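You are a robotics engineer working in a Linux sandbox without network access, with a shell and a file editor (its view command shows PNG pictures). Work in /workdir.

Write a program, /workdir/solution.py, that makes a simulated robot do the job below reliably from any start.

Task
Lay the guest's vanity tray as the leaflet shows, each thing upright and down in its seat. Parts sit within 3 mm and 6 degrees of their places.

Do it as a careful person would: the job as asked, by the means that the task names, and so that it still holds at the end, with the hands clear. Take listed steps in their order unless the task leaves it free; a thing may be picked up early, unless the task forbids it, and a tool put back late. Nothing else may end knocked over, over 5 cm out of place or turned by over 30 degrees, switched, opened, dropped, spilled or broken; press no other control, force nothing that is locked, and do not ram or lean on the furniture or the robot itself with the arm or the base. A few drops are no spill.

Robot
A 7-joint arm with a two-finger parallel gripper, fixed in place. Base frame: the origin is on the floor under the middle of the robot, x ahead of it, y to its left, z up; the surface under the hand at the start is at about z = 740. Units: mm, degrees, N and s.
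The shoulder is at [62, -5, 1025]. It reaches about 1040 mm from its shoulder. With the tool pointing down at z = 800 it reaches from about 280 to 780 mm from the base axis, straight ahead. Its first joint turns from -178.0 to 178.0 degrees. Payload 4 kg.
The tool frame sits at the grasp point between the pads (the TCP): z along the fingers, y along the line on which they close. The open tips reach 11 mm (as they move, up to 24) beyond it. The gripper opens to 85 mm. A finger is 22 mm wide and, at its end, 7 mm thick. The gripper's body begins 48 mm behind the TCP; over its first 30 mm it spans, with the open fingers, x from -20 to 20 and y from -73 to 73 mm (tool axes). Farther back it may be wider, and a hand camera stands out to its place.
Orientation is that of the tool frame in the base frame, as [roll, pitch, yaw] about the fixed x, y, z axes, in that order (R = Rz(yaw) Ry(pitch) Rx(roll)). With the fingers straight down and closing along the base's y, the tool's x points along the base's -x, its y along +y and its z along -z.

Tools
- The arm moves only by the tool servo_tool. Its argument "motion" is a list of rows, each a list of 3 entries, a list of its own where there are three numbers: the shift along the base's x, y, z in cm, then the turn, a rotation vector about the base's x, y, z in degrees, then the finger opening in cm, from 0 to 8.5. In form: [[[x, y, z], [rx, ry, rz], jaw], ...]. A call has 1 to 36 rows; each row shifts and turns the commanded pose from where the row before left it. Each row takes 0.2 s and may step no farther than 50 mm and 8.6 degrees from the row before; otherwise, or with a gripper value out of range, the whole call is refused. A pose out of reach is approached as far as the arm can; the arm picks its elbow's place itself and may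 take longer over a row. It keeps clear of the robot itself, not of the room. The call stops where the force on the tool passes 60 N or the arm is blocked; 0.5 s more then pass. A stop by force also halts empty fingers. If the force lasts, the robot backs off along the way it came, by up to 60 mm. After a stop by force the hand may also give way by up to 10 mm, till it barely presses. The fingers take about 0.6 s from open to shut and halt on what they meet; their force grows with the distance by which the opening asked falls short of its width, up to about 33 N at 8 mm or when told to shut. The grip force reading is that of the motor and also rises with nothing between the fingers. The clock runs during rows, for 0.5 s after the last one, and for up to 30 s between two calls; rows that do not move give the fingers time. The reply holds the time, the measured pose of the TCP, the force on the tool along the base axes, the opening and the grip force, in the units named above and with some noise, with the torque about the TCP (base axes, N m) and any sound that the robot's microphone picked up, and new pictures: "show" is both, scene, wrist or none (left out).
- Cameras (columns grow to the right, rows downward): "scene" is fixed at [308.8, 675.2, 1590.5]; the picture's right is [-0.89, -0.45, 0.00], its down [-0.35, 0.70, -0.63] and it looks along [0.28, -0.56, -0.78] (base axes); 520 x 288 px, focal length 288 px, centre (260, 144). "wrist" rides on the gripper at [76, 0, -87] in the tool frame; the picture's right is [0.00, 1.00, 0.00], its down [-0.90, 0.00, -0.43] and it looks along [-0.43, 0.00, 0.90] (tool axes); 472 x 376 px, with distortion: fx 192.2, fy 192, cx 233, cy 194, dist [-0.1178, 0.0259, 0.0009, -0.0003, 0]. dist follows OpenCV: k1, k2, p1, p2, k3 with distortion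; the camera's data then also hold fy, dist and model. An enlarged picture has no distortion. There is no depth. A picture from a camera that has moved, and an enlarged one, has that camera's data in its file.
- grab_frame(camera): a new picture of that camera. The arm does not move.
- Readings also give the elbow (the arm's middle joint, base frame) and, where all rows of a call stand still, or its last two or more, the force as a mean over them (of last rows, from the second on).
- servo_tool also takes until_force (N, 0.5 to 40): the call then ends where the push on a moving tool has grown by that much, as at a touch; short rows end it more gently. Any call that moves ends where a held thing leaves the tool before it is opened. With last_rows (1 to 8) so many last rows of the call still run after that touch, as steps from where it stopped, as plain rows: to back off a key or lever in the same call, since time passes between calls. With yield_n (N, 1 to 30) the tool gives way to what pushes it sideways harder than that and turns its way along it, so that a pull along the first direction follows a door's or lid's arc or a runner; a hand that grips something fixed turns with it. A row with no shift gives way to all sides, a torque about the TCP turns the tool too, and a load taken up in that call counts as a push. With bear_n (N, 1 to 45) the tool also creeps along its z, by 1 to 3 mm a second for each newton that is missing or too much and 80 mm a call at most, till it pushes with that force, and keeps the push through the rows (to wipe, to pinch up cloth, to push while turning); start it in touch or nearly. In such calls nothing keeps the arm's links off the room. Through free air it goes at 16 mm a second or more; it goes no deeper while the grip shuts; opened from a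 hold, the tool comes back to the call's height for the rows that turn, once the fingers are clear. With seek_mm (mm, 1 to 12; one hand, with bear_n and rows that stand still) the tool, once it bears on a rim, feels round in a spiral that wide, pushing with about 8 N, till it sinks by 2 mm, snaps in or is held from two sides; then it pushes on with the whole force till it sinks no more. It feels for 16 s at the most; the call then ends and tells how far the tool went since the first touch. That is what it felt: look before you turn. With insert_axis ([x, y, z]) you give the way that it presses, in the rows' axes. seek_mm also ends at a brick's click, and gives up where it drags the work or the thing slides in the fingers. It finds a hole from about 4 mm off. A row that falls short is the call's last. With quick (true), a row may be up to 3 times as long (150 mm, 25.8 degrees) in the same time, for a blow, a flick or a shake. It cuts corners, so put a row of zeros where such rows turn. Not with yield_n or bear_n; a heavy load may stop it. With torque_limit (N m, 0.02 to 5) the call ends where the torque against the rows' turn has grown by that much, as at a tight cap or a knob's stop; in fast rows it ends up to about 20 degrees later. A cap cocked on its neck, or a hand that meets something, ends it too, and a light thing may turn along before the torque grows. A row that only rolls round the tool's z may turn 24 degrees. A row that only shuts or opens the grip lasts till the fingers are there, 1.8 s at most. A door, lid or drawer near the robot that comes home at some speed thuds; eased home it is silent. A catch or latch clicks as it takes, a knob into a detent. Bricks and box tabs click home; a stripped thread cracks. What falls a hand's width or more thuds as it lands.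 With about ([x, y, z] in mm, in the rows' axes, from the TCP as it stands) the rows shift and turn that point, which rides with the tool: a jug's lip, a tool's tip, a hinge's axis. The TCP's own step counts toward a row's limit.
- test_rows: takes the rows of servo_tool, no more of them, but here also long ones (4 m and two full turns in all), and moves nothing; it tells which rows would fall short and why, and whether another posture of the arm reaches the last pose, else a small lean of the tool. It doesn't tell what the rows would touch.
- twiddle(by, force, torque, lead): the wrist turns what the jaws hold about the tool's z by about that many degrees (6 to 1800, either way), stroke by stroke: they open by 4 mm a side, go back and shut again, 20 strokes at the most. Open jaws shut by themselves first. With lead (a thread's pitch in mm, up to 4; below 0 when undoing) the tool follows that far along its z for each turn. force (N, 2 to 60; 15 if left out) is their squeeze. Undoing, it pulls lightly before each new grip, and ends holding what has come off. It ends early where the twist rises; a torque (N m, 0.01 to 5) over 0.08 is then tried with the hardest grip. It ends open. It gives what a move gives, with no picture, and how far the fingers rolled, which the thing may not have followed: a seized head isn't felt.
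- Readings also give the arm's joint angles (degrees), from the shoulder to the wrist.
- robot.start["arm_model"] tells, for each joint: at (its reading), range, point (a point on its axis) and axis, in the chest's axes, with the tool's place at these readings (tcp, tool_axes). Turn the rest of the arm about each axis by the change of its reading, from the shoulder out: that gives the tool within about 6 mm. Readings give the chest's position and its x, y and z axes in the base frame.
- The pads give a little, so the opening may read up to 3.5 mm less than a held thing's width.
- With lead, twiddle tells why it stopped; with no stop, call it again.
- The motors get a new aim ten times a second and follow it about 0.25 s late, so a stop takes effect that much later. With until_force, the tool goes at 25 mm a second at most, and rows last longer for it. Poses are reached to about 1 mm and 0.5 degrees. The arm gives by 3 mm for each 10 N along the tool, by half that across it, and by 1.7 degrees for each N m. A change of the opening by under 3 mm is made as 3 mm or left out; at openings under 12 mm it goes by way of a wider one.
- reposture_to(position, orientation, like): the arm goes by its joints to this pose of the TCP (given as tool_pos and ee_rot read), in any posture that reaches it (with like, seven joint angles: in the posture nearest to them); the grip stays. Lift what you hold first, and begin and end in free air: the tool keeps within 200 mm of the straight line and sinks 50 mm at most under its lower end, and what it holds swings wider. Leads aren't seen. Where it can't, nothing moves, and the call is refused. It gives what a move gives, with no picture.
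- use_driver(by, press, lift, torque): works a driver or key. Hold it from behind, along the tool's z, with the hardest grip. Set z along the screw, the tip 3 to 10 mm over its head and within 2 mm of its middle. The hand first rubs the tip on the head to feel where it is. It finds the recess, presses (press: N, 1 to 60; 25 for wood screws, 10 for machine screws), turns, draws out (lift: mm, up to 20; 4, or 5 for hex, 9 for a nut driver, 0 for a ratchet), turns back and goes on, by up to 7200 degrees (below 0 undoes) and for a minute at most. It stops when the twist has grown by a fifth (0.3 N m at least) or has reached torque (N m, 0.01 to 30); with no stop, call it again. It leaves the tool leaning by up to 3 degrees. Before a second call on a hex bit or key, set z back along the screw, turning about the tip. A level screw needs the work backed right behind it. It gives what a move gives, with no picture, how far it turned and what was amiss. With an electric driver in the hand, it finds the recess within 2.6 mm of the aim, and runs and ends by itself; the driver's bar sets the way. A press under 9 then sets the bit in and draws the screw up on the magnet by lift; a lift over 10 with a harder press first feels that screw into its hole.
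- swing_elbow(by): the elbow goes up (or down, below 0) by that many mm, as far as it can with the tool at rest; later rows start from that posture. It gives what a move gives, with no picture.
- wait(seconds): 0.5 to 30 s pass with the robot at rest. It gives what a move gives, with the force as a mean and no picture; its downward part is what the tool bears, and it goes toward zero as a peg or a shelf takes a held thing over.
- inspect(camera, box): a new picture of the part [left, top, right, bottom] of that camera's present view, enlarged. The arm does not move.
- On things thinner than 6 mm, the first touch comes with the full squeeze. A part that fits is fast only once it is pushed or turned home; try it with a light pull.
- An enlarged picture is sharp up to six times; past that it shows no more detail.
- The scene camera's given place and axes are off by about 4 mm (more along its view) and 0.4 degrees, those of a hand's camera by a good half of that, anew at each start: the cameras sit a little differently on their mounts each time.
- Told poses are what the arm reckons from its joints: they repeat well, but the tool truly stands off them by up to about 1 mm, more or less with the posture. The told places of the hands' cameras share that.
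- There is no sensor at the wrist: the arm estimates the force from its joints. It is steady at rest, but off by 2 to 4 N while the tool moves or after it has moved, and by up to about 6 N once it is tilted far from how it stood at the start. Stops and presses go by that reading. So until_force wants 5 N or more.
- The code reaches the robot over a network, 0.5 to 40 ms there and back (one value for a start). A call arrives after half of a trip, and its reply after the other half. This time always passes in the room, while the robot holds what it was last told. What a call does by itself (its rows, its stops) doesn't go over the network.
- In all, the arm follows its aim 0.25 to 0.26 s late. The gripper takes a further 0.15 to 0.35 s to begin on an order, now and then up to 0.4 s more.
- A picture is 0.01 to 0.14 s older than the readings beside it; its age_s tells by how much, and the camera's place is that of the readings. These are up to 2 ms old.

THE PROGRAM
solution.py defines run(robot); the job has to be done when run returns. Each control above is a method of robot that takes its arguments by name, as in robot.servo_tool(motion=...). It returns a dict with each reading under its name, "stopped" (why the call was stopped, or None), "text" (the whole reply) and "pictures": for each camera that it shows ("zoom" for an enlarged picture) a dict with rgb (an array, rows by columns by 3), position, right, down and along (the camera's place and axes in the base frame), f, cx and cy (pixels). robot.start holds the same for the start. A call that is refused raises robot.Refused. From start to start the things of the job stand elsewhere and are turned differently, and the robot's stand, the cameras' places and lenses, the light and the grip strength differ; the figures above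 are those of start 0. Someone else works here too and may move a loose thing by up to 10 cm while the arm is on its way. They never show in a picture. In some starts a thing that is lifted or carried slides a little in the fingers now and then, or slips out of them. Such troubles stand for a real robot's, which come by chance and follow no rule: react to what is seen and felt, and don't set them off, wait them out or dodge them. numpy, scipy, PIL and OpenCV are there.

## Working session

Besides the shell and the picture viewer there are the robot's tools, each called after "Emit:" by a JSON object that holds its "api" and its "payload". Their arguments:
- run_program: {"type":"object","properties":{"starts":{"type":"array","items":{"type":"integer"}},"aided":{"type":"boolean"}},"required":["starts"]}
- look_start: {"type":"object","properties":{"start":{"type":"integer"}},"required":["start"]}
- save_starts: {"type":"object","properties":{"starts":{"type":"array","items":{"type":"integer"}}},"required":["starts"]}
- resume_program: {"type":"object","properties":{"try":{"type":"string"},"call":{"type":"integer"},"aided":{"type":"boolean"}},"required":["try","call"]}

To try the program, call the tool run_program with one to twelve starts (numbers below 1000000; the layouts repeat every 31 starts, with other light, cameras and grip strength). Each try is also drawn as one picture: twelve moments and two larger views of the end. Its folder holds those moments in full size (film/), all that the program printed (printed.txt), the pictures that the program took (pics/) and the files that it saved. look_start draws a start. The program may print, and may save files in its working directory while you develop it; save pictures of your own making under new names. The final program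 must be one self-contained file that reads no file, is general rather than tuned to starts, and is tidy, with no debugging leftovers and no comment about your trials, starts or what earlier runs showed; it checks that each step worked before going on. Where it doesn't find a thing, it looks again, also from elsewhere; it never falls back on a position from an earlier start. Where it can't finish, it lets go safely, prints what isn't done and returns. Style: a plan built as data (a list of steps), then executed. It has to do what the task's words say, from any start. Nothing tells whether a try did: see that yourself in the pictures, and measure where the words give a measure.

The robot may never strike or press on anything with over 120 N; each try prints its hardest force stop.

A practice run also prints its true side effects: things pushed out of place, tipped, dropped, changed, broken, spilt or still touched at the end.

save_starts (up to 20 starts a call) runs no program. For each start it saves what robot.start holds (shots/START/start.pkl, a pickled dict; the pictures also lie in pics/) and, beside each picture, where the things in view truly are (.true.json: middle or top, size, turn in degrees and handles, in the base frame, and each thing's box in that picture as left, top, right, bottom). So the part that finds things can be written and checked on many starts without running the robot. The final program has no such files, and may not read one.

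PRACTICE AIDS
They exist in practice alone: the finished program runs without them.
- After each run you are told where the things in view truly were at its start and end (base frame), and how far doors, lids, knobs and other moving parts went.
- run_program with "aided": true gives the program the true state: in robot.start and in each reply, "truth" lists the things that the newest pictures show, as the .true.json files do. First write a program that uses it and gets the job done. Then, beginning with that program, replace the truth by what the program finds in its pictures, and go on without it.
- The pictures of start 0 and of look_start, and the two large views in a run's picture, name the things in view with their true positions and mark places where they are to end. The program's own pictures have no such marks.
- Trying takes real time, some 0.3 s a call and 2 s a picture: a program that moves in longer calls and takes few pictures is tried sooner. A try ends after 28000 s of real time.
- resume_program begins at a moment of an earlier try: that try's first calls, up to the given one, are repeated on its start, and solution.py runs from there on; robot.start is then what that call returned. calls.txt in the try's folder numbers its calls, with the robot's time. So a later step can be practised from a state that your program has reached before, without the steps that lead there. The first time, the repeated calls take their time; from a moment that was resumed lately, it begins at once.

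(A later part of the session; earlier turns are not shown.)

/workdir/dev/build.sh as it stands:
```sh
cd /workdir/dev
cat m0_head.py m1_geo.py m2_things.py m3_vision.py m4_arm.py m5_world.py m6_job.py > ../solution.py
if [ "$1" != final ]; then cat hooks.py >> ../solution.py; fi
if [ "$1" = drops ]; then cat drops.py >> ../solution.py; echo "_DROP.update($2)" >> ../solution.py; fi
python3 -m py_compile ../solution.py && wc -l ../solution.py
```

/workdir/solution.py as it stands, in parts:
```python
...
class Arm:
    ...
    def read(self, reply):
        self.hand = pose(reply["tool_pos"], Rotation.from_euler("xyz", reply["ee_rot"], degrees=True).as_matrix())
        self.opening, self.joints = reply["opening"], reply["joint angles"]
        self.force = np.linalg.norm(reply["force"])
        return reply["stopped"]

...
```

Emit:
{"api": "run_program", "payload": {"starts": [1,7,12,18,23,27], "aided": true}}

```text
start 1: the program ran to its end; ended at 152 s after 84 calls; force stops 0; side effects: none; picture: runs/050_start1/film.png
truly, at the start (base frame, mm): vanity tray middle [609.0, 213.0, 751.0], turned -89.0 degrees; divider strip middle [555.0, 433.0, 762.0], turned 170.0 degrees; soap rest middle [512.0, 532.0, 756.0], turned -100.0 degrees; guest soap middle [630.0, 511.0, 760.0], turned -100.0 degrees; lotion miniature middle [594.0, -27.0, 785.0], turned -79.0 degrees; cotton jar middle [696.0, -102.0, 780.0], turned -79.0 degrees; jar stopper middle [607.0, -120.0, 759.0], turned -79.0 degrees; pumice stone middle [528.0, -77.0, 758.0], turned -79.0 degrees; rinsing cup middle [677.0, -10.0, 786.0], turned -79.0 degrees; soap parts tray middle [565.0, 487.0, 748.0], turned -100.0 degrees
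truly, at the end (base frame, mm): vanity tray middle [609.0, 214.0, 751.0], turned -89.0 degrees; divider strip middle [602.0, 215.0, 764.0], turned -89.0 degrees; soap rest middle [659.0, 265.0, 758.0], turned -89.0 degrees; guest soap middle [659.0, 263.0, 766.0], turned -89.0 degrees; lotion miniature middle [594.0, -27.0, 785.0], turned -79.0 degrees; cotton jar middle [696.0, -102.0, 780.0], turned -79.0 degrees; jar stopper middle [607.0, -120.0, 759.0], turned -79.0 degrees; pumice stone middle [528.0, -77.0, 758.0], turned -79.0 degrees; rinsing cup middle [677.0, -10.0, 786.0], turned -79.0 degrees; soap parts tray middle [565.0, 487.0, 748.0], turned -100.0 degrees; vanity tray leaflet middle [957.0, 241.0, 873.0], turned -84.0 degrees; jar parts tray middle [613.0, -71.0, 746.0], turned -79.0 degrees
Trouble: dropped on purpose.
enough

start 7: the program ran to its end; ended at 153 s after 87 calls; force stops 0; side effects: none; picture: runs/050_start7/film.png
truly, at the start (base frame, mm): vanity tray middle [585.0, 190.0, 751.0], turned -92.0 degrees; divider strip middle [588.0, 374.0, 762.0], turned -177.0 degrees; soap rest middle [524.0, 460.0, 756.0], turned -87.0 degrees; guest soap middle [643.0, 467.0, 760.0], turned -87.0 degrees; lotion miniature middle [593.0, -28.0, 785.0], turned -87.0 degrees; cotton jar middle [684.0, -117.0, 780.0], turned -87.0 degrees; jar stopper middle [594.0, -123.0, 759.0], turned -87.0 degrees; pumice stone middle [521.0, -70.0, 758.0], turned -87.0 degrees; rinsing cup middle [678.0, -23.0, 786.0], turned -87.0 degrees; jar parts tray middle [606.0, -75.0, 746.0], turned -87.0 degrees
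truly, at the end (base frame, mm): vanity tray middle [585.0, 190.0, 751.0], turned -92.0 degrees; divider strip middle [578.0, 190.0, 764.0], turned -93.0 degrees; soap rest middle [638.0, 238.0, 758.0], turned -92.0 degrees; guest soap middle [639.0, 238.0, 766.0], turned -91.0 degrees; lotion miniature middle [593.0, -28.0, 785.0], turned -87.0 degrees; cotton jar middle [684.0, -117.0, 780.0], turned -87.0 degrees; jar stopper middle [594.0, -123.0, 759.0], turned -87.0 degrees; pumice stone middle [521.0, -70.0, 758.0], turned -87.0 degrees; rinsing cup middle [678.0, -23.0, 786.0], turned -87.0 degrees; soap parts tray middle [585.0, 429.0, 748.0], turned -87.0 degrees; jar parts tray middle [606.0, -75.0, 746.0], turned -87.0 degrees; vanity tray leaflet middle [949.0, 95.0, 873.0], turned -74.0 degrees
Trouble: dropped on purpose.
enough

start 12: the program ran to its end; ended at 147 s after 82 calls; force stops 0; side effects: none; picture: runs/050_start12/film.png
truly, at the start (base frame, mm): vanity tray middle [543.0, 135.0, 751.0], turned -88.0 degrees; divider strip middle [498.0, 335.0, 762.0], turned -169.0 degrees; soap rest middle [422.0, 411.0, 756.0], turned -79.0 degrees; guest soap middle [540.0, 435.0, 760.0], turned -79.0 degrees; lotion miniature middle [541.0, -86.0, 785.0], turned -86.0 degrees; cotton jar middle [633.0, -174.0, 780.0], turned -86.0 degrees; jar stopper middle [543.0, -180.0, 759.0], turned -86.0 degrees; pumice stone middle [469.0, -128.0, 758.0], turned -86.0 degrees; rinsing cup middle [626.0, -80.0, 786.0], turned -86.0 degrees; soap parts tray middle [488.0, 388.0, 748.0], turned -79.0 degrees
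truly, at the end (base frame, mm): vanity tray middle [543.0, 135.0, 751.0], turned -88.0 degrees; divider strip middle [537.0, 135.0, 764.0], turned -88.0 degrees; soap rest middle [593.0, 186.0, 758.0], turned -88.0 degrees; guest soap middle [594.0, 186.0, 766.0], turned -87.0 degrees; lotion miniature middle [541.0, -86.0, 785.0], turned -86.0 degrees; cotton jar middle [633.0, -174.0, 780.0], turned -86.0 degrees; jar stopper middle [543.0, -180.0, 759.0], turned -86.0 degrees; pumice stone middle [469.0, -128.0, 758.0], turned -86.0 degrees; rinsing cup middle [626.0, -80.0, 786.0], turned -86.0 degrees; soap parts tray middle [488.0, 388.0, 748.0], turned -79.0 degrees; jar parts tray middle [555.0, -132.0, 746.0], turned -86.0 degrees; vanity tray leaflet middle [885.0, 191.0, 873.0], turned -73.0 degrees
Trouble: dropped on purpose.
enough

start 18: the program ran to its end; ended at 146 s after 82 calls; force stops 0; side effects: none; picture: runs/050_start18/film.png
truly, at the start (base frame, mm): vanity tray middle [649.0, 85.0, 751.0], turned -81.0 degrees; divider strip middle [629.0, 317.0, 762.0], turned -166.0 degrees; soap rest middle [549.0, 389.0, 756.0], turned -76.0 degrees; guest soap middle [665.0, 419.0, 760.0], turned -76.0 degrees; lotion miniature middle [649.0, -129.0, 785.0], turned -84.0 degrees; cotton jar middle [744.0, -213.0, 780.0], turned -84.0 degrees; jar stopper middle [655.0, -223.0, 759.0], turned -84.0 degrees; pumice stone middle [579.0, -174.0, 758.0], turned -84.0 degrees; rinsing cup middle [734.0, -119.0, 786.0], turned -84.0 degrees; soap parts tray middle [615.0, 370.0, 748.0], turned -76.0 degrees
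truly, at the end (base frame, mm): vanity tray middle [649.0, 85.0, 751.0], turned -81.0 degrees; divider strip middle [641.0, 85.0, 764.0], turned 99.0 degrees; soap rest middle [691.0, 141.0, 758.0], turned -82.0 degrees; guest soap middle [692.0, 142.0, 766.0], turned -81.0 degrees; lotion miniature middle [649.0, -129.0, 785.0], turned -84.0 degrees; cotton jar middle [744.0, -213.0, 780.0], turned -84.0 degrees; jar stopper middle [655.0, -223.0, 759.0], turned -84.0 degrees; pumice stone middle [579.0, -174.0, 758.0], turned -84.0 degrees; rinsing cup middle [734.0, -119.0, 786.0], turned -84.0 degrees; soap parts tray middle [615.0, 371.0, 748.0], turned -76.0 degrees; vanity tray leaflet middle [976.0, 202.0, 873.0], turned -81.0 degrees; jar parts tray middle [665.0, -174.0, 746.0], turned -84.0 degrees
Trouble: dropped on purpose.
enough

start 23: the program ran to its end; ended at 146 s after 84 calls; force stops 0; side effects: none; picture: runs/050_start23/film.png
truly, at the start (base frame, mm): vanity tray middle [618.0, 199.0, 751.0], turned -94.0 degrees; divider strip middle [571.0, 390.0, 762.0], turned 179.0 degrees; soap rest middle [512.0, 481.0, 756.0], turned -91.0 degrees; guest soap middle [632.0, 480.0, 760.0], turned -91.0 degrees; lotion miniature middle [606.0, -79.0, 785.0], turned -101.0 degrees; cotton jar middle [671.0, -188.0, 780.0], turned -101.0 degrees; jar stopper middle [583.0, -170.0, 759.0], turned -101.0 degrees; pumice stone middle [525.0, -101.0, 758.0], turned -101.0 degrees; rinsing cup middle [689.0, -96.0, 786.0], turned -101.0 degrees; soap parts tray middle [571.0, 445.0, 748.0], turned -91.0 degrees
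truly, at the end (base frame, mm): vanity tray middle [619.0, 199.0, 751.0], turned -94.0 degrees; divider strip middle [612.0, 199.0, 764.0], turned -94.0 degrees; soap rest middle [673.0, 245.0, 758.0], turned -94.0 degrees; guest soap middle [672.0, 245.0, 766.0], turned -93.0 degrees; lotion miniature middle [606.0, -79.0, 785.0], turned -101.0 degrees; cotton jar middle [671.0, -188.0, 780.0], turned -101.0 degrees; jar stopper middle [583.0, -170.0, 759.0], turned -101.0 degrees; pumice stone middle [525.0, -101.0, 758.0], turned -101.0 degrees; rinsing cup middle [689.0, -96.0, 786.0], turned -101.0 degrees; soap parts tray middle [572.0, 445.0, 748.0], turned -91.0 degrees; vanity tray leaflet middle [948.0, 71.0, 873.0], turned -78.0 degrees; jar parts tray middle [607.0, -127.0, 746.0], turned -101.0 degrees
Trouble: dropped on purpose.
enough

start 27: the program ran to its end; ended at 246 s after 136 calls; force stops 0; side effects: none; picture: runs/050_start27/film.png
truly, at the start (base frame, mm): vanity tray middle [587.0, 96.0, 751.0], turned -91.0 degrees; divider strip middle [604.0, 365.0, 762.0], turned -165.0 degrees; soap rest middle [523.0, 437.0, 756.0], turned -75.0 degrees; guest soap middle [638.0, 468.0, 760.0], turned -75.0 degrees; lotion miniature middle [623.0, -100.0, 785.0], turned -95.0 degrees; cotton jar middle [700.0, -201.0, 780.0], turned -95.0 degrees; jar stopper middle [610.0, -193.0, 759.0], turned -95.0 degrees; pumice stone middle [545.0, -130.0, 758.0], turned -95.0 degrees; rinsing cup middle [707.0, -107.0, 786.0], turned -95.0 degrees; jar parts tray middle [629.0, -147.0, 746.0], turned -95.0 degrees
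truly, at the end (base frame, mm): vanity tray middle [586.0, 96.0, 751.0], turned -91.0 degrees; divider strip middle [579.0, 97.0, 764.0], turned -91.0 degrees; soap rest middle [639.0, 146.0, 758.0], turned -91.0 degrees; guest soap middle [639.0, 145.0, 766.0], turned 88.0 degrees; lotion miniature middle [623.0, -100.0, 785.0], turned -95.0 degrees; cotton jar middle [700.0, -201.0, 780.0], turned -95.0 degrees; jar stopper middle [610.0, -193.0, 759.0], turned -95.0 degrees; pumice stone middle [545.0, -130.0, 758.0], turned -95.0 degrees; rinsing cup middle [707.0, -107.0, 786.0], turned -95.0 degrees; soap parts tray middle [590.0, 419.0, 748.0], turned -75.0 degrees; jar parts tray middle [629.0, -147.0, 746.0], turned -95.0 degrees; vanity tray leaflet middle [945.0, 94.0, 873.0], turned -89.0 degrees
Trouble: dropped on purpose.
enough
```

```bash
cd /workdir; bash dev/build.sh final; mkdir -p dev/old/c9; cp dev/m*.py dev/old/c9/; cp solution.py dev/old/c9/final.py; md5sum solution.py; grep -n -i -e "truth" -e "open(" -e "pickle" -e "dbg" -e "debug" -e "print(" -e "start [0-9]" -e "trial" -e TODO -e "imwrite" solution.py; python3 -m pyflakes solution.py 2>&1 | head; awk 'length>128' solution.py | wc -l; python3 - <<'E'
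import ast,re
src=open('/workdir/solution.py').read(); t=ast.parse(src)
names=[n.name for n in ast.walk(t) if isinstance(n,(ast.FunctionDef,ast.ClassDef))]+[x.id for n in t.body if isinstance(n,ast.Assign) for tg in n.targets for x in ast.walk(tg) if isinstance(x,ast.Name)]
print('unused:',[n for n in names if len(re.findall(r'\b'+n+r'\b',src))<2])
E
cat dev/chk.py
```

```text
1793 ../solution.py
dac0acc6a71a3e7ddaf88a3ecc629d5e  solution.py
1767:            print(f"Trouble: {mishap}.")
1793:    print(f"Not laid: {', '.join(undone)}." if undone else "The tray is laid.")
python3.13: No module named pyflakes
0
unused: []
# reads lines: start, then x y z yaw of tray, strip, rest, soap, lotion, jar, stopper, pumice, cup (as reported)
import sys, numpy as np
S=[('strip',0,-7,764,1),('rest',-50,51,758,1),('soap',-50,51,766,1),('lotion',3,51,787,0),('jar',59,51,782,0),('stopper',59,51,825,0),('pumice',42,-56,760,1),('cup',-50,-56,788,0)]
for line in sys.stdin:
    if not line.strip(): continue
    g=[[float(v) for v in p.split()] for p in line.split('|')]; x,y,yaw=g[1]; c,s=np.cos(np.radians(yaw)),np.sin(np.radians(yaw)); out=[]; ok=True
    for (n,u,v,z,turned),p in zip(S,g[2:]):
        e=np.hypot(p[0]-x-c*u+s*v,p[1]-y-s*u-c*v); a=abs((p[3]-yaw+90)%180-90) if turned else 0
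        ok&=e<=3 and a<=6 and abs(p[2]-z)<=1; out.append('%s %.1f/%d/%d'%(n,e,p[2]-z,a))
    print(int(g[0][0]),'OK ' if ok and len(out)==8 else 'BAD',' '.join(out))
```

```bash
cd /workdir; cat dev/m3_vision.py
```

```text
# ---------------------------------------------------------------- seeing

# Log brightness, log red/green and log green/blue relative to the table top: mean and Cholesky factor.
COLOURS = {
    "table": ((0, 0, 0), (0.15, 0, 0.013, -0.003, 0.001, 0.017)),
    "slate": ((-0.63, -0.1, -0.18), (0.2, 0, 0.016, -0.001, 0.005, 0.02)),
    "wood": ((-0.3, 0.1, 0.19), (0.27, -0.021, 0.023, -0.039, 0.038, 0.037)),
    "brown": ((-0.92, 0.19, 0.08), (0.389, -0.021, 0.067, -0.048, 0.076, 0.033)),
    "teal": ((-1.1, -0.82, -0.17), (0.376, 0.201, 0.196, 0.001, 0.003, 0.03)),
    "yellow": ((0.05, -0.01, 0.09), (0.232, -0.002, 0.016, -0.007, 0.007, 0.023)),
    "pink": ((-0.49, 0.26, -0.2), (0.249, -0.006, 0.053, 0.001, -0.011, 0.032)),
    "pale": ((-0.25, -0.06, -0.1), (0.33, 0.001, 0.016, -0.006, 0.008, 0.021)),
    "paper": ((0.24, -0.055, -0.118), (0.11, 0, 0.016, 0, 0.005, 0.018)),
    "black": ((-1.6, -0.05, -0.07), (0.25, 0, 0.03, 0, 0, 0.05)),
}


def colour_densities(tones):
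    densities = []
    for mean, factor in COLOURS.values():
        lower = np.zeros((3, 3))
        lower[np.tril_indices(3)] = factor
        square = np.sum(((tones - np.float32(mean)) @ np.linalg.inv(lower).T.astype(np.float32)) ** 2, -1)
        densities.append((1 + square / 5) ** -4 / np.float32(np.linalg.det(lower)))
    return np.stack(densities, -1)


def hidden_from(eye, points, things):
    """Which points are behind things, given as {name: pose}."""
    hidden = np.zeros(len(points), bool)
    for name, place in things.items():
        back = inverse(place)
        for solid in THINGS[name].solids:
            hidden |= solid.hides(carry(back, eye), carry(back, points), 1.2)
    return hidden


class Camera:
    """What has been learnt about a camera: how it is off its told place, and its tint."""

    def __init__(self, name, first):
        self.name, self.lens = name, first
        self.offset = np.eye(4)
        self.tint = None


class Picture:
    """An undistorted picture, with the hand's pose and opening when it was taken."""

    def __init__(self, camera, data, hand, opening):
        self.camera, self.rgb, self.hand, self.opening = camera, data["rgb"], hand, opening
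        axes = np.stack([data["right"], data["down"], data["along"]], 1)
        self.told = pose(data["position"], Rotation.from_matrix(axes).as_matrix())
        self.f, self.centre = data["f"], np.array([data["cx"], data["cy"]]) - 0.5
        self.size = np.array(self.rgb.shape[1::-1], float)

    @property
    def eye(self):
        return self.told @ self.camera.offset

    def project(self, points):
        p = carry(inverse(self.eye), points)
        return self.centre + self.f * p[..., :2] / np.maximum(p[..., 2:], 1.0)

    def on_level(self, pixels, z):
        """Where the rays of these pixels come down to height z."""
        flat_rays = (np.asarray(pixels, float) - self.centre) / self.f
        rays = np.concatenate([flat_rays, np.ones_like(flat_rays[..., :1])], -1) @ self.eye[:3, :3].T
        return self.eye[:3, 3] + rays * (z - self.eye[2, 3]) / np.minimum(rays[..., 2:], -1e-3)

    def inside(self, pixels, border=0):
        return np.all((pixels >= border) & (pixels <= self.size - 1 - border), -1)

    def scale(self, point):
        """Pixels to the millimetre at this point."""
        return self.f / max(carry(inverse(self.eye), point)[2], 1.0)

    def hidden(self, points, others):
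        """Which points are behind the hand or behind other things."""
        eye, back = self.eye[:3, 3], inverse(self.hand)
        fingers = [solid.hides(carry(back, eye), carry(back, points), 1.2) for solid in hand_solids(self.opening)]
        return hidden_from(eye, points, others) | np.any(fingers, 0)

    def outlines(self, solids, place):
        return [cv2.convexHull(self.project(carry(place, solid.hull)).astype(np.float32))[:, 0] for solid in solids]

    def cover(self, solids, place):
        mask = np.zeros(self.rgb.shape[:2], np.uint8)
        for outline in self.outlines(solids, place):
            cv2.fillConvexPoly(mask, np.round(np.clip(outline, -5000, 5000)).astype(np.int32), 1)
        return mask > 0

    @cached_property
    def slopes(self):
        """The picture's slopes along its columns and rows, in units of its grain."""
        smooth = cv2.GaussianBlur(self.rgb.astype(np.float32), (0, 0), 0.8)
        slopes = [cv2.Sobel(smooth, cv2.CV_32F, *d, scale=1 / 8) for d in ((1, 0), (0, 1))]
        grain = max(float(np.median(np.linalg.norm(slopes[0], axis=2))), 0.8)
        return [slope / grain for slope in slopes]

    @cached_property
    def colours(self):
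        """For each pixel, the odds of each colour."""
        logs = np.log(cv2.GaussianBlur(self.rgb.astype(np.float32), (0, 0), 0.8) + 8)
        tones = np.stack([logs.mean(2), logs[..., 0] - logs[..., 1], logs[..., 1] - logs[..., 2]], -1)
        if self.camera.tint is None:
            self.camera.tint = self.table_tint(tones)
        some = tones[::8, ::8].reshape(-1, 3)
        zeros = [np.float32([level, *self.camera.tint]) for level in np.arange(4.5, 6.3, 0.08)]
        zero = max(zeros, key=lambda z: np.log(colour_densities(some - z).sum(-1) + 30).sum())
        densities = colour_densities(tones - zero)
        return densities / (densities.sum(-1, keepdims=True) + 0.3)

    def table_tint(self, tones):
        """The hue of the commonest bright tone within the arm's reach ahead."""
        rows, columns = np.mgrid[0:tones.shape[0]:5, 0:tones.shape[1]:5]
        ground = self.on_level(np.stack([columns, rows], -1), TABLE_Z)
        tones = tones[rows, columns][(ground[..., 0] > 420) & (np.hypot(ground[..., 0], ground[..., 1]) < 950)]
        tones = tones[tones[:, 0] > np.percentile(tones[:, 0], 45)]
        near = np.exp(-np.sum(((tones[::10, None] - tones) / [0.25, 0.025, 0.04]) ** 2, 2))
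        weight = near[near.sum(1).argmax()]
        return (weight @ tones / weight.sum())[1:]

    def odds(self, colour):
        return self.colours[..., list(COLOURS).index(colour)]

    def votes(self, name):
        """For each pixel, how much its colour speaks for (above 0) or against this thing."""
        return self.colours @ np.float32([THINGS[name].colours.get(colour, -1) for colour in COLOURS])

    def ridges(self, pixels, normals, reach, count):
        """The strongest edges across each pixel's normal: their offsets and strengths from 0 to 1."""
        steps = np.arange(-reach - 1, reach + 1.1, 0.5 if reach < 12 else 1.0)
        along = normals[:, ::-1] * [1, -1]
        gx = gy = 0
        for side in (-2, 0, 2):
            grid = ((pixels + side * along)[:, None] + steps[:, None] * normals[:, None]).astype(np.float32)
            gx = gx + cv2.remap(self.slopes[0], grid, None, cv2.INTER_LINEAR) / 3
            gy = gy + cv2.remap(self.slopes[1], grid, None, cv2.INTER_LINEAR) / 3
        nx, ny = normals[:, 0, None, None], normals[:, 1, None, None]
        across, askew = np.linalg.norm(gx * nx + gy * ny, axis=2), np.linalg.norm(gx * ny - gy * nx, axis=2)
        before, here, after = across[:, :-2], across[:, 1:-1], across[:, 2:]
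        strength = np.maximum(here - 1.5 * askew[:, 1:-1] - 1, 0) * (here >= before) * (here > after)
        offset = steps[1:-1] + (steps[1] - steps[0]) / 2 * (before - after) / np.minimum(before - 2 * here + after, -1e-6)
        best = np.argsort(-strength, axis=1)[:, :count]
        strength = np.take_along_axis(strength, best, 1)
        return np.take_along_axis(offset, best, 1) * (strength > 0), strength / (strength + 3)

    def edges(self, name, place, others):
        """The thing's visible edge points: in space, in the picture, and their normals there."""
        thing = THINGS[name]
        eye = carry(inverse(place), self.eye[:3, 3])
        step = np.clip(thing.radius / 25, 1.5, 4)
        points, tangents, probes = map(np.vstack, zip(*(solid.edges(eye, step) for solid in thing.solids)))
        probes = probes + 0.35 * unit(eye - probes)
        seen = ~np.any([solid.hides(eye, probes, -0.45 * solid.rounding) for solid in thing.solids], 0)
        points, tangents = carry(place, points[seen]), tangents[seen] @ place[:3, :3].T
        pixels = self.project(points)
        run = self.project(points + tangents) - pixels
        seen = self.inside(pixels, 5) & ~self.hidden(points + 2 * unit(self.eye[:3, 3] - points), others)
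        seen &= np.linalg.norm(run, axis=1) > 0.25 * self.scale(place[:3, 3])
        return points[seen], pixels[seen], unit(run[seen])[:, ::-1] * [1, -1]


@dataclass
class Fit:
    pose: np.ndarray
    quality: float = 0.0    # the share of the thing's visible edges that the pictures bear out
    score: float = 0.0      # how closely they do
    count: int = 0          # the number of edge points


def fit_edges(pictures, name, guess, spread, others, frame=None):
    """Moves a thing from `guess` till its edges meet those of the pictures.

    `spread` tells how far the guess may be off: along x, y, z and about them, in `frame` if one is given.
    """
    spread = np.array(spread, float)
    if frame is None:
        frame = pose(carry(guess, THINGS[name].middle))
    others = {other: place for other, place in others.items() if other != name}
    random = np.random.default_rng(0)

    def moved(u):
        return frame @ pose(u[:3] * spread[:3], turn(*(u[3:] * spread[3:]))) @ inverse(frame) @ guess

    u = np.zeros(6)
    for scatter, starts in ((1.0, 160), (0.3, 50), (0.0, 1), (0.0, 1)):
        slopes, offsets, strengths = [], [], []
        for picture in pictures:
            points, pixels, normals = picture.edges(name, moved(u), others)
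            if len(points) < 8:
                continue
            if starts > 1 and len(points) > 260:
                some = np.linspace(0, len(points) - 1, 260).astype(int)
                points, pixels, normals = points[some], pixels[some], normals[some]
            local = carry(inverse(moved(u)), points)
            slope = np.stack([np.sum((picture.project(carry(moved(u + 0.01 * e), local)) - pixels) * normals, 1) * 100
                              for e in np.eye(6)], 1)
            reach = min(2.5 * scatter * np.linalg.norm(slope, axis=1).max(), 90) + 4
            offset, strength = picture.ridges(pixels, normals, round(reach), 10 if starts > 1 else 3)
            slopes.append(slope)
            offsets.append(np.pad(offset, ((0, 0), (0, 10 - offset.shape[1]))))
            strengths.append(np.pad(strength, ((0, 0), (0, 10 - offset.shape[1]))))
        if not slopes:
            return Fit(guess)
        slope, offset, strength = (np.vstack(a).astype(np.float32) for a in (slopes, offsets, strengths))
        change = scatter * random.normal(size=(starts, 6)) * (np.arange(starts) > 0)[:, None]
        widest = max(0.3 * scatter * np.median(np.linalg.norm(slope, axis=1)), 1.3)
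        for width in np.geomspace(widest, 1.0 if starts > 1 else 0.8, 8 if starts > 1 else 5):
            shift = (change @ slope.T).astype(np.float32)
            pull = strength * np.exp(-0.5 * ((offset - shift[..., None]) / np.float32(width)) ** 2)
            weight = pull.max(2)
            target = offset[np.arange(len(offset)), pull.argmax(2)]
            weighted = weight[..., None] * slope * (100 / len(slope) / width ** 2)
            normal = weighted.transpose(0, 2, 1) @ slope + np.eye(6)
            change = np.linalg.solve(normal, (np.sum(weighted * target[..., None], 1) - u)[..., None])[..., 0]
        best = np.argmax(weight.mean(1) - 0.004 * np.sum((u + change) ** 2, 1))
        u = u + change[best]
    enough = min(len(slope) / 40, 1.0)
    return Fit(moved(u), enough * float(np.mean(weight[best] > 0.2)), enough * float(np.mean(weight[best])), len(slope))


def colour_match(pictures, name, place, others):
    """How well the colours at a pose suit the thing, from -1 to 1; 0.5 if too little of it shows to tell."""
    points, votes = carry(place, THINGS[name].core), []
    for picture in pictures:
        pixels = picture.project(points)
        seen = picture.inside(pixels) & ~picture.hidden(points, {other: p for other, p in others.items() if other != name})
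        columns, rows = np.round(pixels[seen]).astype(int).T
        votes += list(picture.votes(name)[rows, columns])
    return np.mean(votes) if len(votes) > len(points) / 4 else 0.5


def match_outlines(picture, name, votes, seed, attitudes):
    """Slides the thing's outline, in each attitude, over the votes round a seed; gives (score, pose) pairs."""
    thing = THINGS[name]
    scale = picture.scale(seed)
    shrink = min(1.0, (50 if thing.radius > 80 else 24) / (thing.radius * scale))
    half = int(2.3 * thing.radius * scale * shrink) + 3
    origin = picture.project(seed) - half / shrink
    patch = cv2.warpAffine(cv2.blur(votes, (int(1 / shrink),) * 2), np.c_[np.eye(2) / shrink, origin], (2 * half + 1,) * 2,
                           flags=cv2.INTER_LINEAR | cv2.WARP_INVERSE_MAP)
    found = []
    for axes in attitudes:
        place = thing.resting(seed[0], seed[1], TABLE_Z + (0 if name == TRAY else 4), axes)
        outlines = [(outline - origin) * shrink for outline in picture.outlines(thing.solids, place)]
        corner = np.floor(np.vstack(outlines).min(0)) - 4
        size = (np.ceil(np.vstack(outlines).max(0)) - corner + 5).astype(int)
        if size.max() >= len(patch):
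            continue
        inner = np.zeros(size[::-1], np.uint8)
        for outline in outlines:
            cv2.fillConvexPoly(inner, np.round((outline - corner) * 16).astype(np.int32), 1, shift=4)
        band = cv2.dilate(inner, np.ones((7, 7))) - inner
        score = (cv2.matchTemplate(patch, inner.astype(np.float32), cv2.TM_CCORR) / inner.sum()
                 - cv2.matchTemplate(np.maximum(patch, 0), band.astype(np.float32), cv2.TM_CCORR) / band.sum())
        _, top, _, where = cv2.minMaxLoc(score)
        middle = carry(place, thing.middle)
        there = picture.on_level(picture.project(middle) + (where - corner) / shrink, middle[2])
        found.append((top, shifted(place, there - middle)))
    return sorted(found, key=lambda pair: -pair[0])


def attitudes_of(name, fallen):
    """The axes in which a thing is looked for: a list for each way that it can lie."""
    thing = THINGS[name]
    if name == LEAFLET:
        return [[turn(0, 0, yaw) @ turn(-29.5, 0, 0) for yaw in range(-150, -29, 6)]]
    spans = {(0, 0, 0): 90 if name == TRAY else max(thing.period, 1)}
    if fallen:
        spans.update(dict.fromkeys(thing.ways, thing.period or 360))
    pitch = 5 if thing.radius > 80 else 12
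    return [[turn(0, 0, yaw) @ turn(*way) for yaw in range(0, span, pitch)] for way, span in spans.items()]


def open_votes(picture, name, others):
    """The colour votes for a thing, and the mask of the hand and the other things, where there are none."""
    masked = picture.cover(hand_solids(picture.opening), picture.hand)
    for other in set(others) - {name, TRAY}:
        masked |= picture.cover(THINGS[other].solids, others[other])
    return np.where(masked, np.float32(-0.1), picture.votes(name)), masked


def spot(picture, name, others, allowed, fallen=False):
    """Looks for a thing all over a picture; gives (merit, pose) pairs, the best first."""
    thing = THINGS[name]
    votes, masked = open_votes(picture, name, others)
    level = TABLE_Z + thing.height / 2
    scale = picture.scale(picture.on_level(picture.size / 2, level))
    if name == LEAFLET:     # its print counts as paper
        votes = cv2.morphologyEx(votes, cv2.MORPH_CLOSE, np.ones((int(35 * scale) * 2 + 1,) * 2))
    blur = min(thing.radius / 4, 12 if name in (TRAY, LEAFLET) else 7) * scale
    heat = cv2.GaussianBlur(sum(picture.odds(c) for c, vote in thing.colours.items() if vote >= 1) * ~masked, (0, 0), blur)
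    rows, columns = np.mgrid[0:heat.shape[0]:3, 0:heat.shape[1]:3]
    ground = picture.on_level(np.stack([columns, rows], -1), level)
    heat = heat[rows, columns] * allowed(ground)
    rough = []
    while heat.max() > 0.12 and len(rough) < 18:
        seed = ground[np.unravel_index(heat.argmax(), heat.shape)]
        heat[np.linalg.norm(ground - seed, axis=-1) < 0.9 * thing.radius] = 0
        rough += match_outlines(picture, name, votes, seed, sum(attitudes_of(name, fallen), []))[:3]
    found = []
    for score, place in sorted(rough, key=lambda pair: -pair[0])[:5 if fallen else 2]:
        if score < 0.05:
            break
        closer = match_outlines(picture, name, votes, carry(place, thing.middle), [place[:3, :3]])
        score, place = closer[0] if closer else (score, place)
        if not allowed(carry(place, thing.middle)):
            continue
        wide = 8 if name in (TRAY, LEAFLET) else 3
        spread = (wide, wide, 2, 0, 0, 4 if thing.period or tilt_of(place) > 10 else 0)
        variants = {TRAY: [flat(0, 0, 0, yaw) for yaw in (0, 90, 180, 270)],
                    LEAFLET: [flat(x, 0, 0) for x in range(-120, 121, 20)]}
        for variant in variants.get(name, [np.eye(4)]):
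            fit = fit_edges([picture], name, place @ variant, spread, others)
            sink = 0 if fallen else max(fit.pose[2, 3] - FLOORS["slate"], 0)
            found.append((min(score, 1.0) + fit.quality, shifted(fit.pose, -sink * UP)))
    return sorted(found, key=lambda pair: -pair[0])


def fit_any_way(pictures, name, guess, others):
    """The best fit of a part that may lie any way near a guess; to lie flat is likelier than to lean."""
    def fitted(places, spread):
        return sorted((fit_edges(pictures, name, place, spread, others) for place in places), key=lambda fit: -fit.score)

    middle, guesses = carry(guess, THINGS[name].middle), []
    for picture in pictures:
        votes = open_votes(picture, name, others)[0]
        for attitudes in attitudes_of(name, True):
            guesses += [place for _, place in match_outlines(picture, name, votes, middle, attitudes)[:1]]
    near = [place for place in guesses if np.linalg.norm(carry(place, THINGS[name].middle) - middle) < 120]
    lying = fitted(near, (5, 5, 3, 0, 0, 8))
    leaning = fitted([guess] + [fit.pose for fit in lying[:4]], (5, 5, 6, 10, 10, 10))[0]
    leaning = fit_edges(pictures, name, leaning.pose, (3, 3, 3, 6, 6, 3), others)
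    return lying[0] if lying and lying[0].score > leaning.score - 0.06 else leaning


def mouth_first(pictures, name, place, others):
    """The pose of a hollow part, with its ends swapped if its mouth shows better at the other one."""
    ends = [place, place @ THINGS[name].flip]
    fits = [fit_edges(pictures, name, end, (1, 1, 1, 0, 0, 1), others) for end in ends]
    return ends[np.argmax([fit.count * (fit.score - 0.25) for fit in fits])]


def tidied(name, place):
    """Of the poses that look the same, the most upright; a round thing is spun till its x is level."""
    thing = THINGS[name]
    if place[2, 2] < 0 and len(thing.solids) == 1 and thing.solids[0].hole is None:
        place = place @ thing.flip
    return place if thing.period else place @ flat(0, 0, 0, -np.degrees(np.arctan2(place[2, 0], place[2, 1])))


def bare_floor(pictures, colour):
    """A grid of points on the floor of this colour, and which of them some picture shows bare."""
    xs, ys = np.mgrid[250:850:5, -650:800:5]
    ground = np.stack([xs, ys, np.full(xs.shape, FLOORS[colour])], -1)
    bare = np.zeros(ground.shape[:2], bool)
    for picture in pictures:
        edges = cv2.dilate(np.linalg.norm(np.dstack(picture.slopes), axis=2), np.ones((5, 5))) > 7
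        odds = picture.odds(colour) * ~edges * ~picture.cover(hand_solids(picture.opening), picture.hand)
        bare |= cv2.remap(odds, picture.project(ground).astype(np.float32), None, cv2.INTER_LINEAR) > 0.5
    return ground, bare


def free_spots(pictures):
    """Points on the table or on a parts tray with bare floor round them, each with the points where that floor ends."""
    spots = []
    for colour in ("table", "slate"):
        ground, bare = bare_floor(pictures, colour)
        clearance = 5 * cv2.distanceTransform(np.pad(bare, 1).astype(np.uint8), cv2.DIST_L2, 5)[1:-1, 1:-1]
        border = ground[(clearance > 0) & (clearance < 6)]
        clearance[np.abs(np.linalg.norm(ground[..., :2], axis=-1) - 570) > 140] = 0
        while clearance.max() > (55 if len(spots) > 1 else 40):
            middle = ground[np.unravel_index(clearance.argmax(), clearance.shape)]
            spots.append((middle, border[np.linalg.norm(border - middle, axis=1) < 120]))
            clearance[np.linalg.norm(ground - middle, axis=-1) < 100] = 0
    return spots


def table_outline(picture, known):
    """The table top's outline in the base frame, grown by what this picture shows of it."""
    top = cv2.morphologyEx((picture.odds("table") > 0.6).astype(np.uint8), cv2.MORPH_OPEN, np.ones((13, 13)))
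    rows, columns = np.nonzero(top)
    ground = picture.on_level(np.stack([columns, rows], 1), TABLE_Z)[:, :2]
    ground = np.vstack([known, ground[(ground[:, 0] > 250) & (np.linalg.norm(ground, axis=1) < 1100)]])
    return cv2.convexHull(ground.astype(np.float32))[:, 0] if len(ground) else known


def inset(outline, points):
    """How far points lie within a convex outline."""
    inward = unit(np.roll(outline, -1, 0) - outline)[:, ::-1] * [-1, 1]
    return np.min(points[..., :2] @ inward.T - np.sum(outline * inward, 1), -1, initial=1000)


def calibrate(pictures, tray, others):
    """Finds how the hand's camera sits on its mount from views of the tray; gives the tray's pose."""
    camera = pictures[0].camera
    for spread in ((4, 4, 3, 0.5, 0.5, 1.5), (1, 1, 1, 0.3, 0.3, 0.5)):
        sights = []
        for picture in pictures:
            fit = fit_edges([picture], TRAY, tray, spread, others)
            if fit.quality < 0.45:
                raise Mishap("the tray does not show where it was")
            points = picture.edges(TRAY, fit.pose, others)[0][::10]
            sights.append((picture, carry(inverse(fit.pose), points), picture.project(points)))

        def misfit(u):
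            camera.offset = pose(u[:3], turn(*u[3:6]))
            place = flat(u[6], u[7], TABLE_Z + u[8], u[9])
            errors = [(picture.project(carry(place, points)) - pixels).ravel() / np.sqrt(len(points))
                      for picture, points, pixels in sights]
            return np.concatenate(errors + [0.3 * u[:3] / 3, 0.3 * u[3:6] / 0.3, [0.3 * u[8] / 0.5]])

        solution = least_squares(misfit, [0, 0, 0, 0, 0, 0, *tray[:2, 3], 0, yaw_of(tray)]).x
        if np.linalg.norm(misfit(solution)) > 6:
            camera.offset = np.eye(4)
            raise Mishap("the views of the tray disagree")
        tray = flat(solution[6], solution[7], TABLE_Z, solution[9])
    return tray
```

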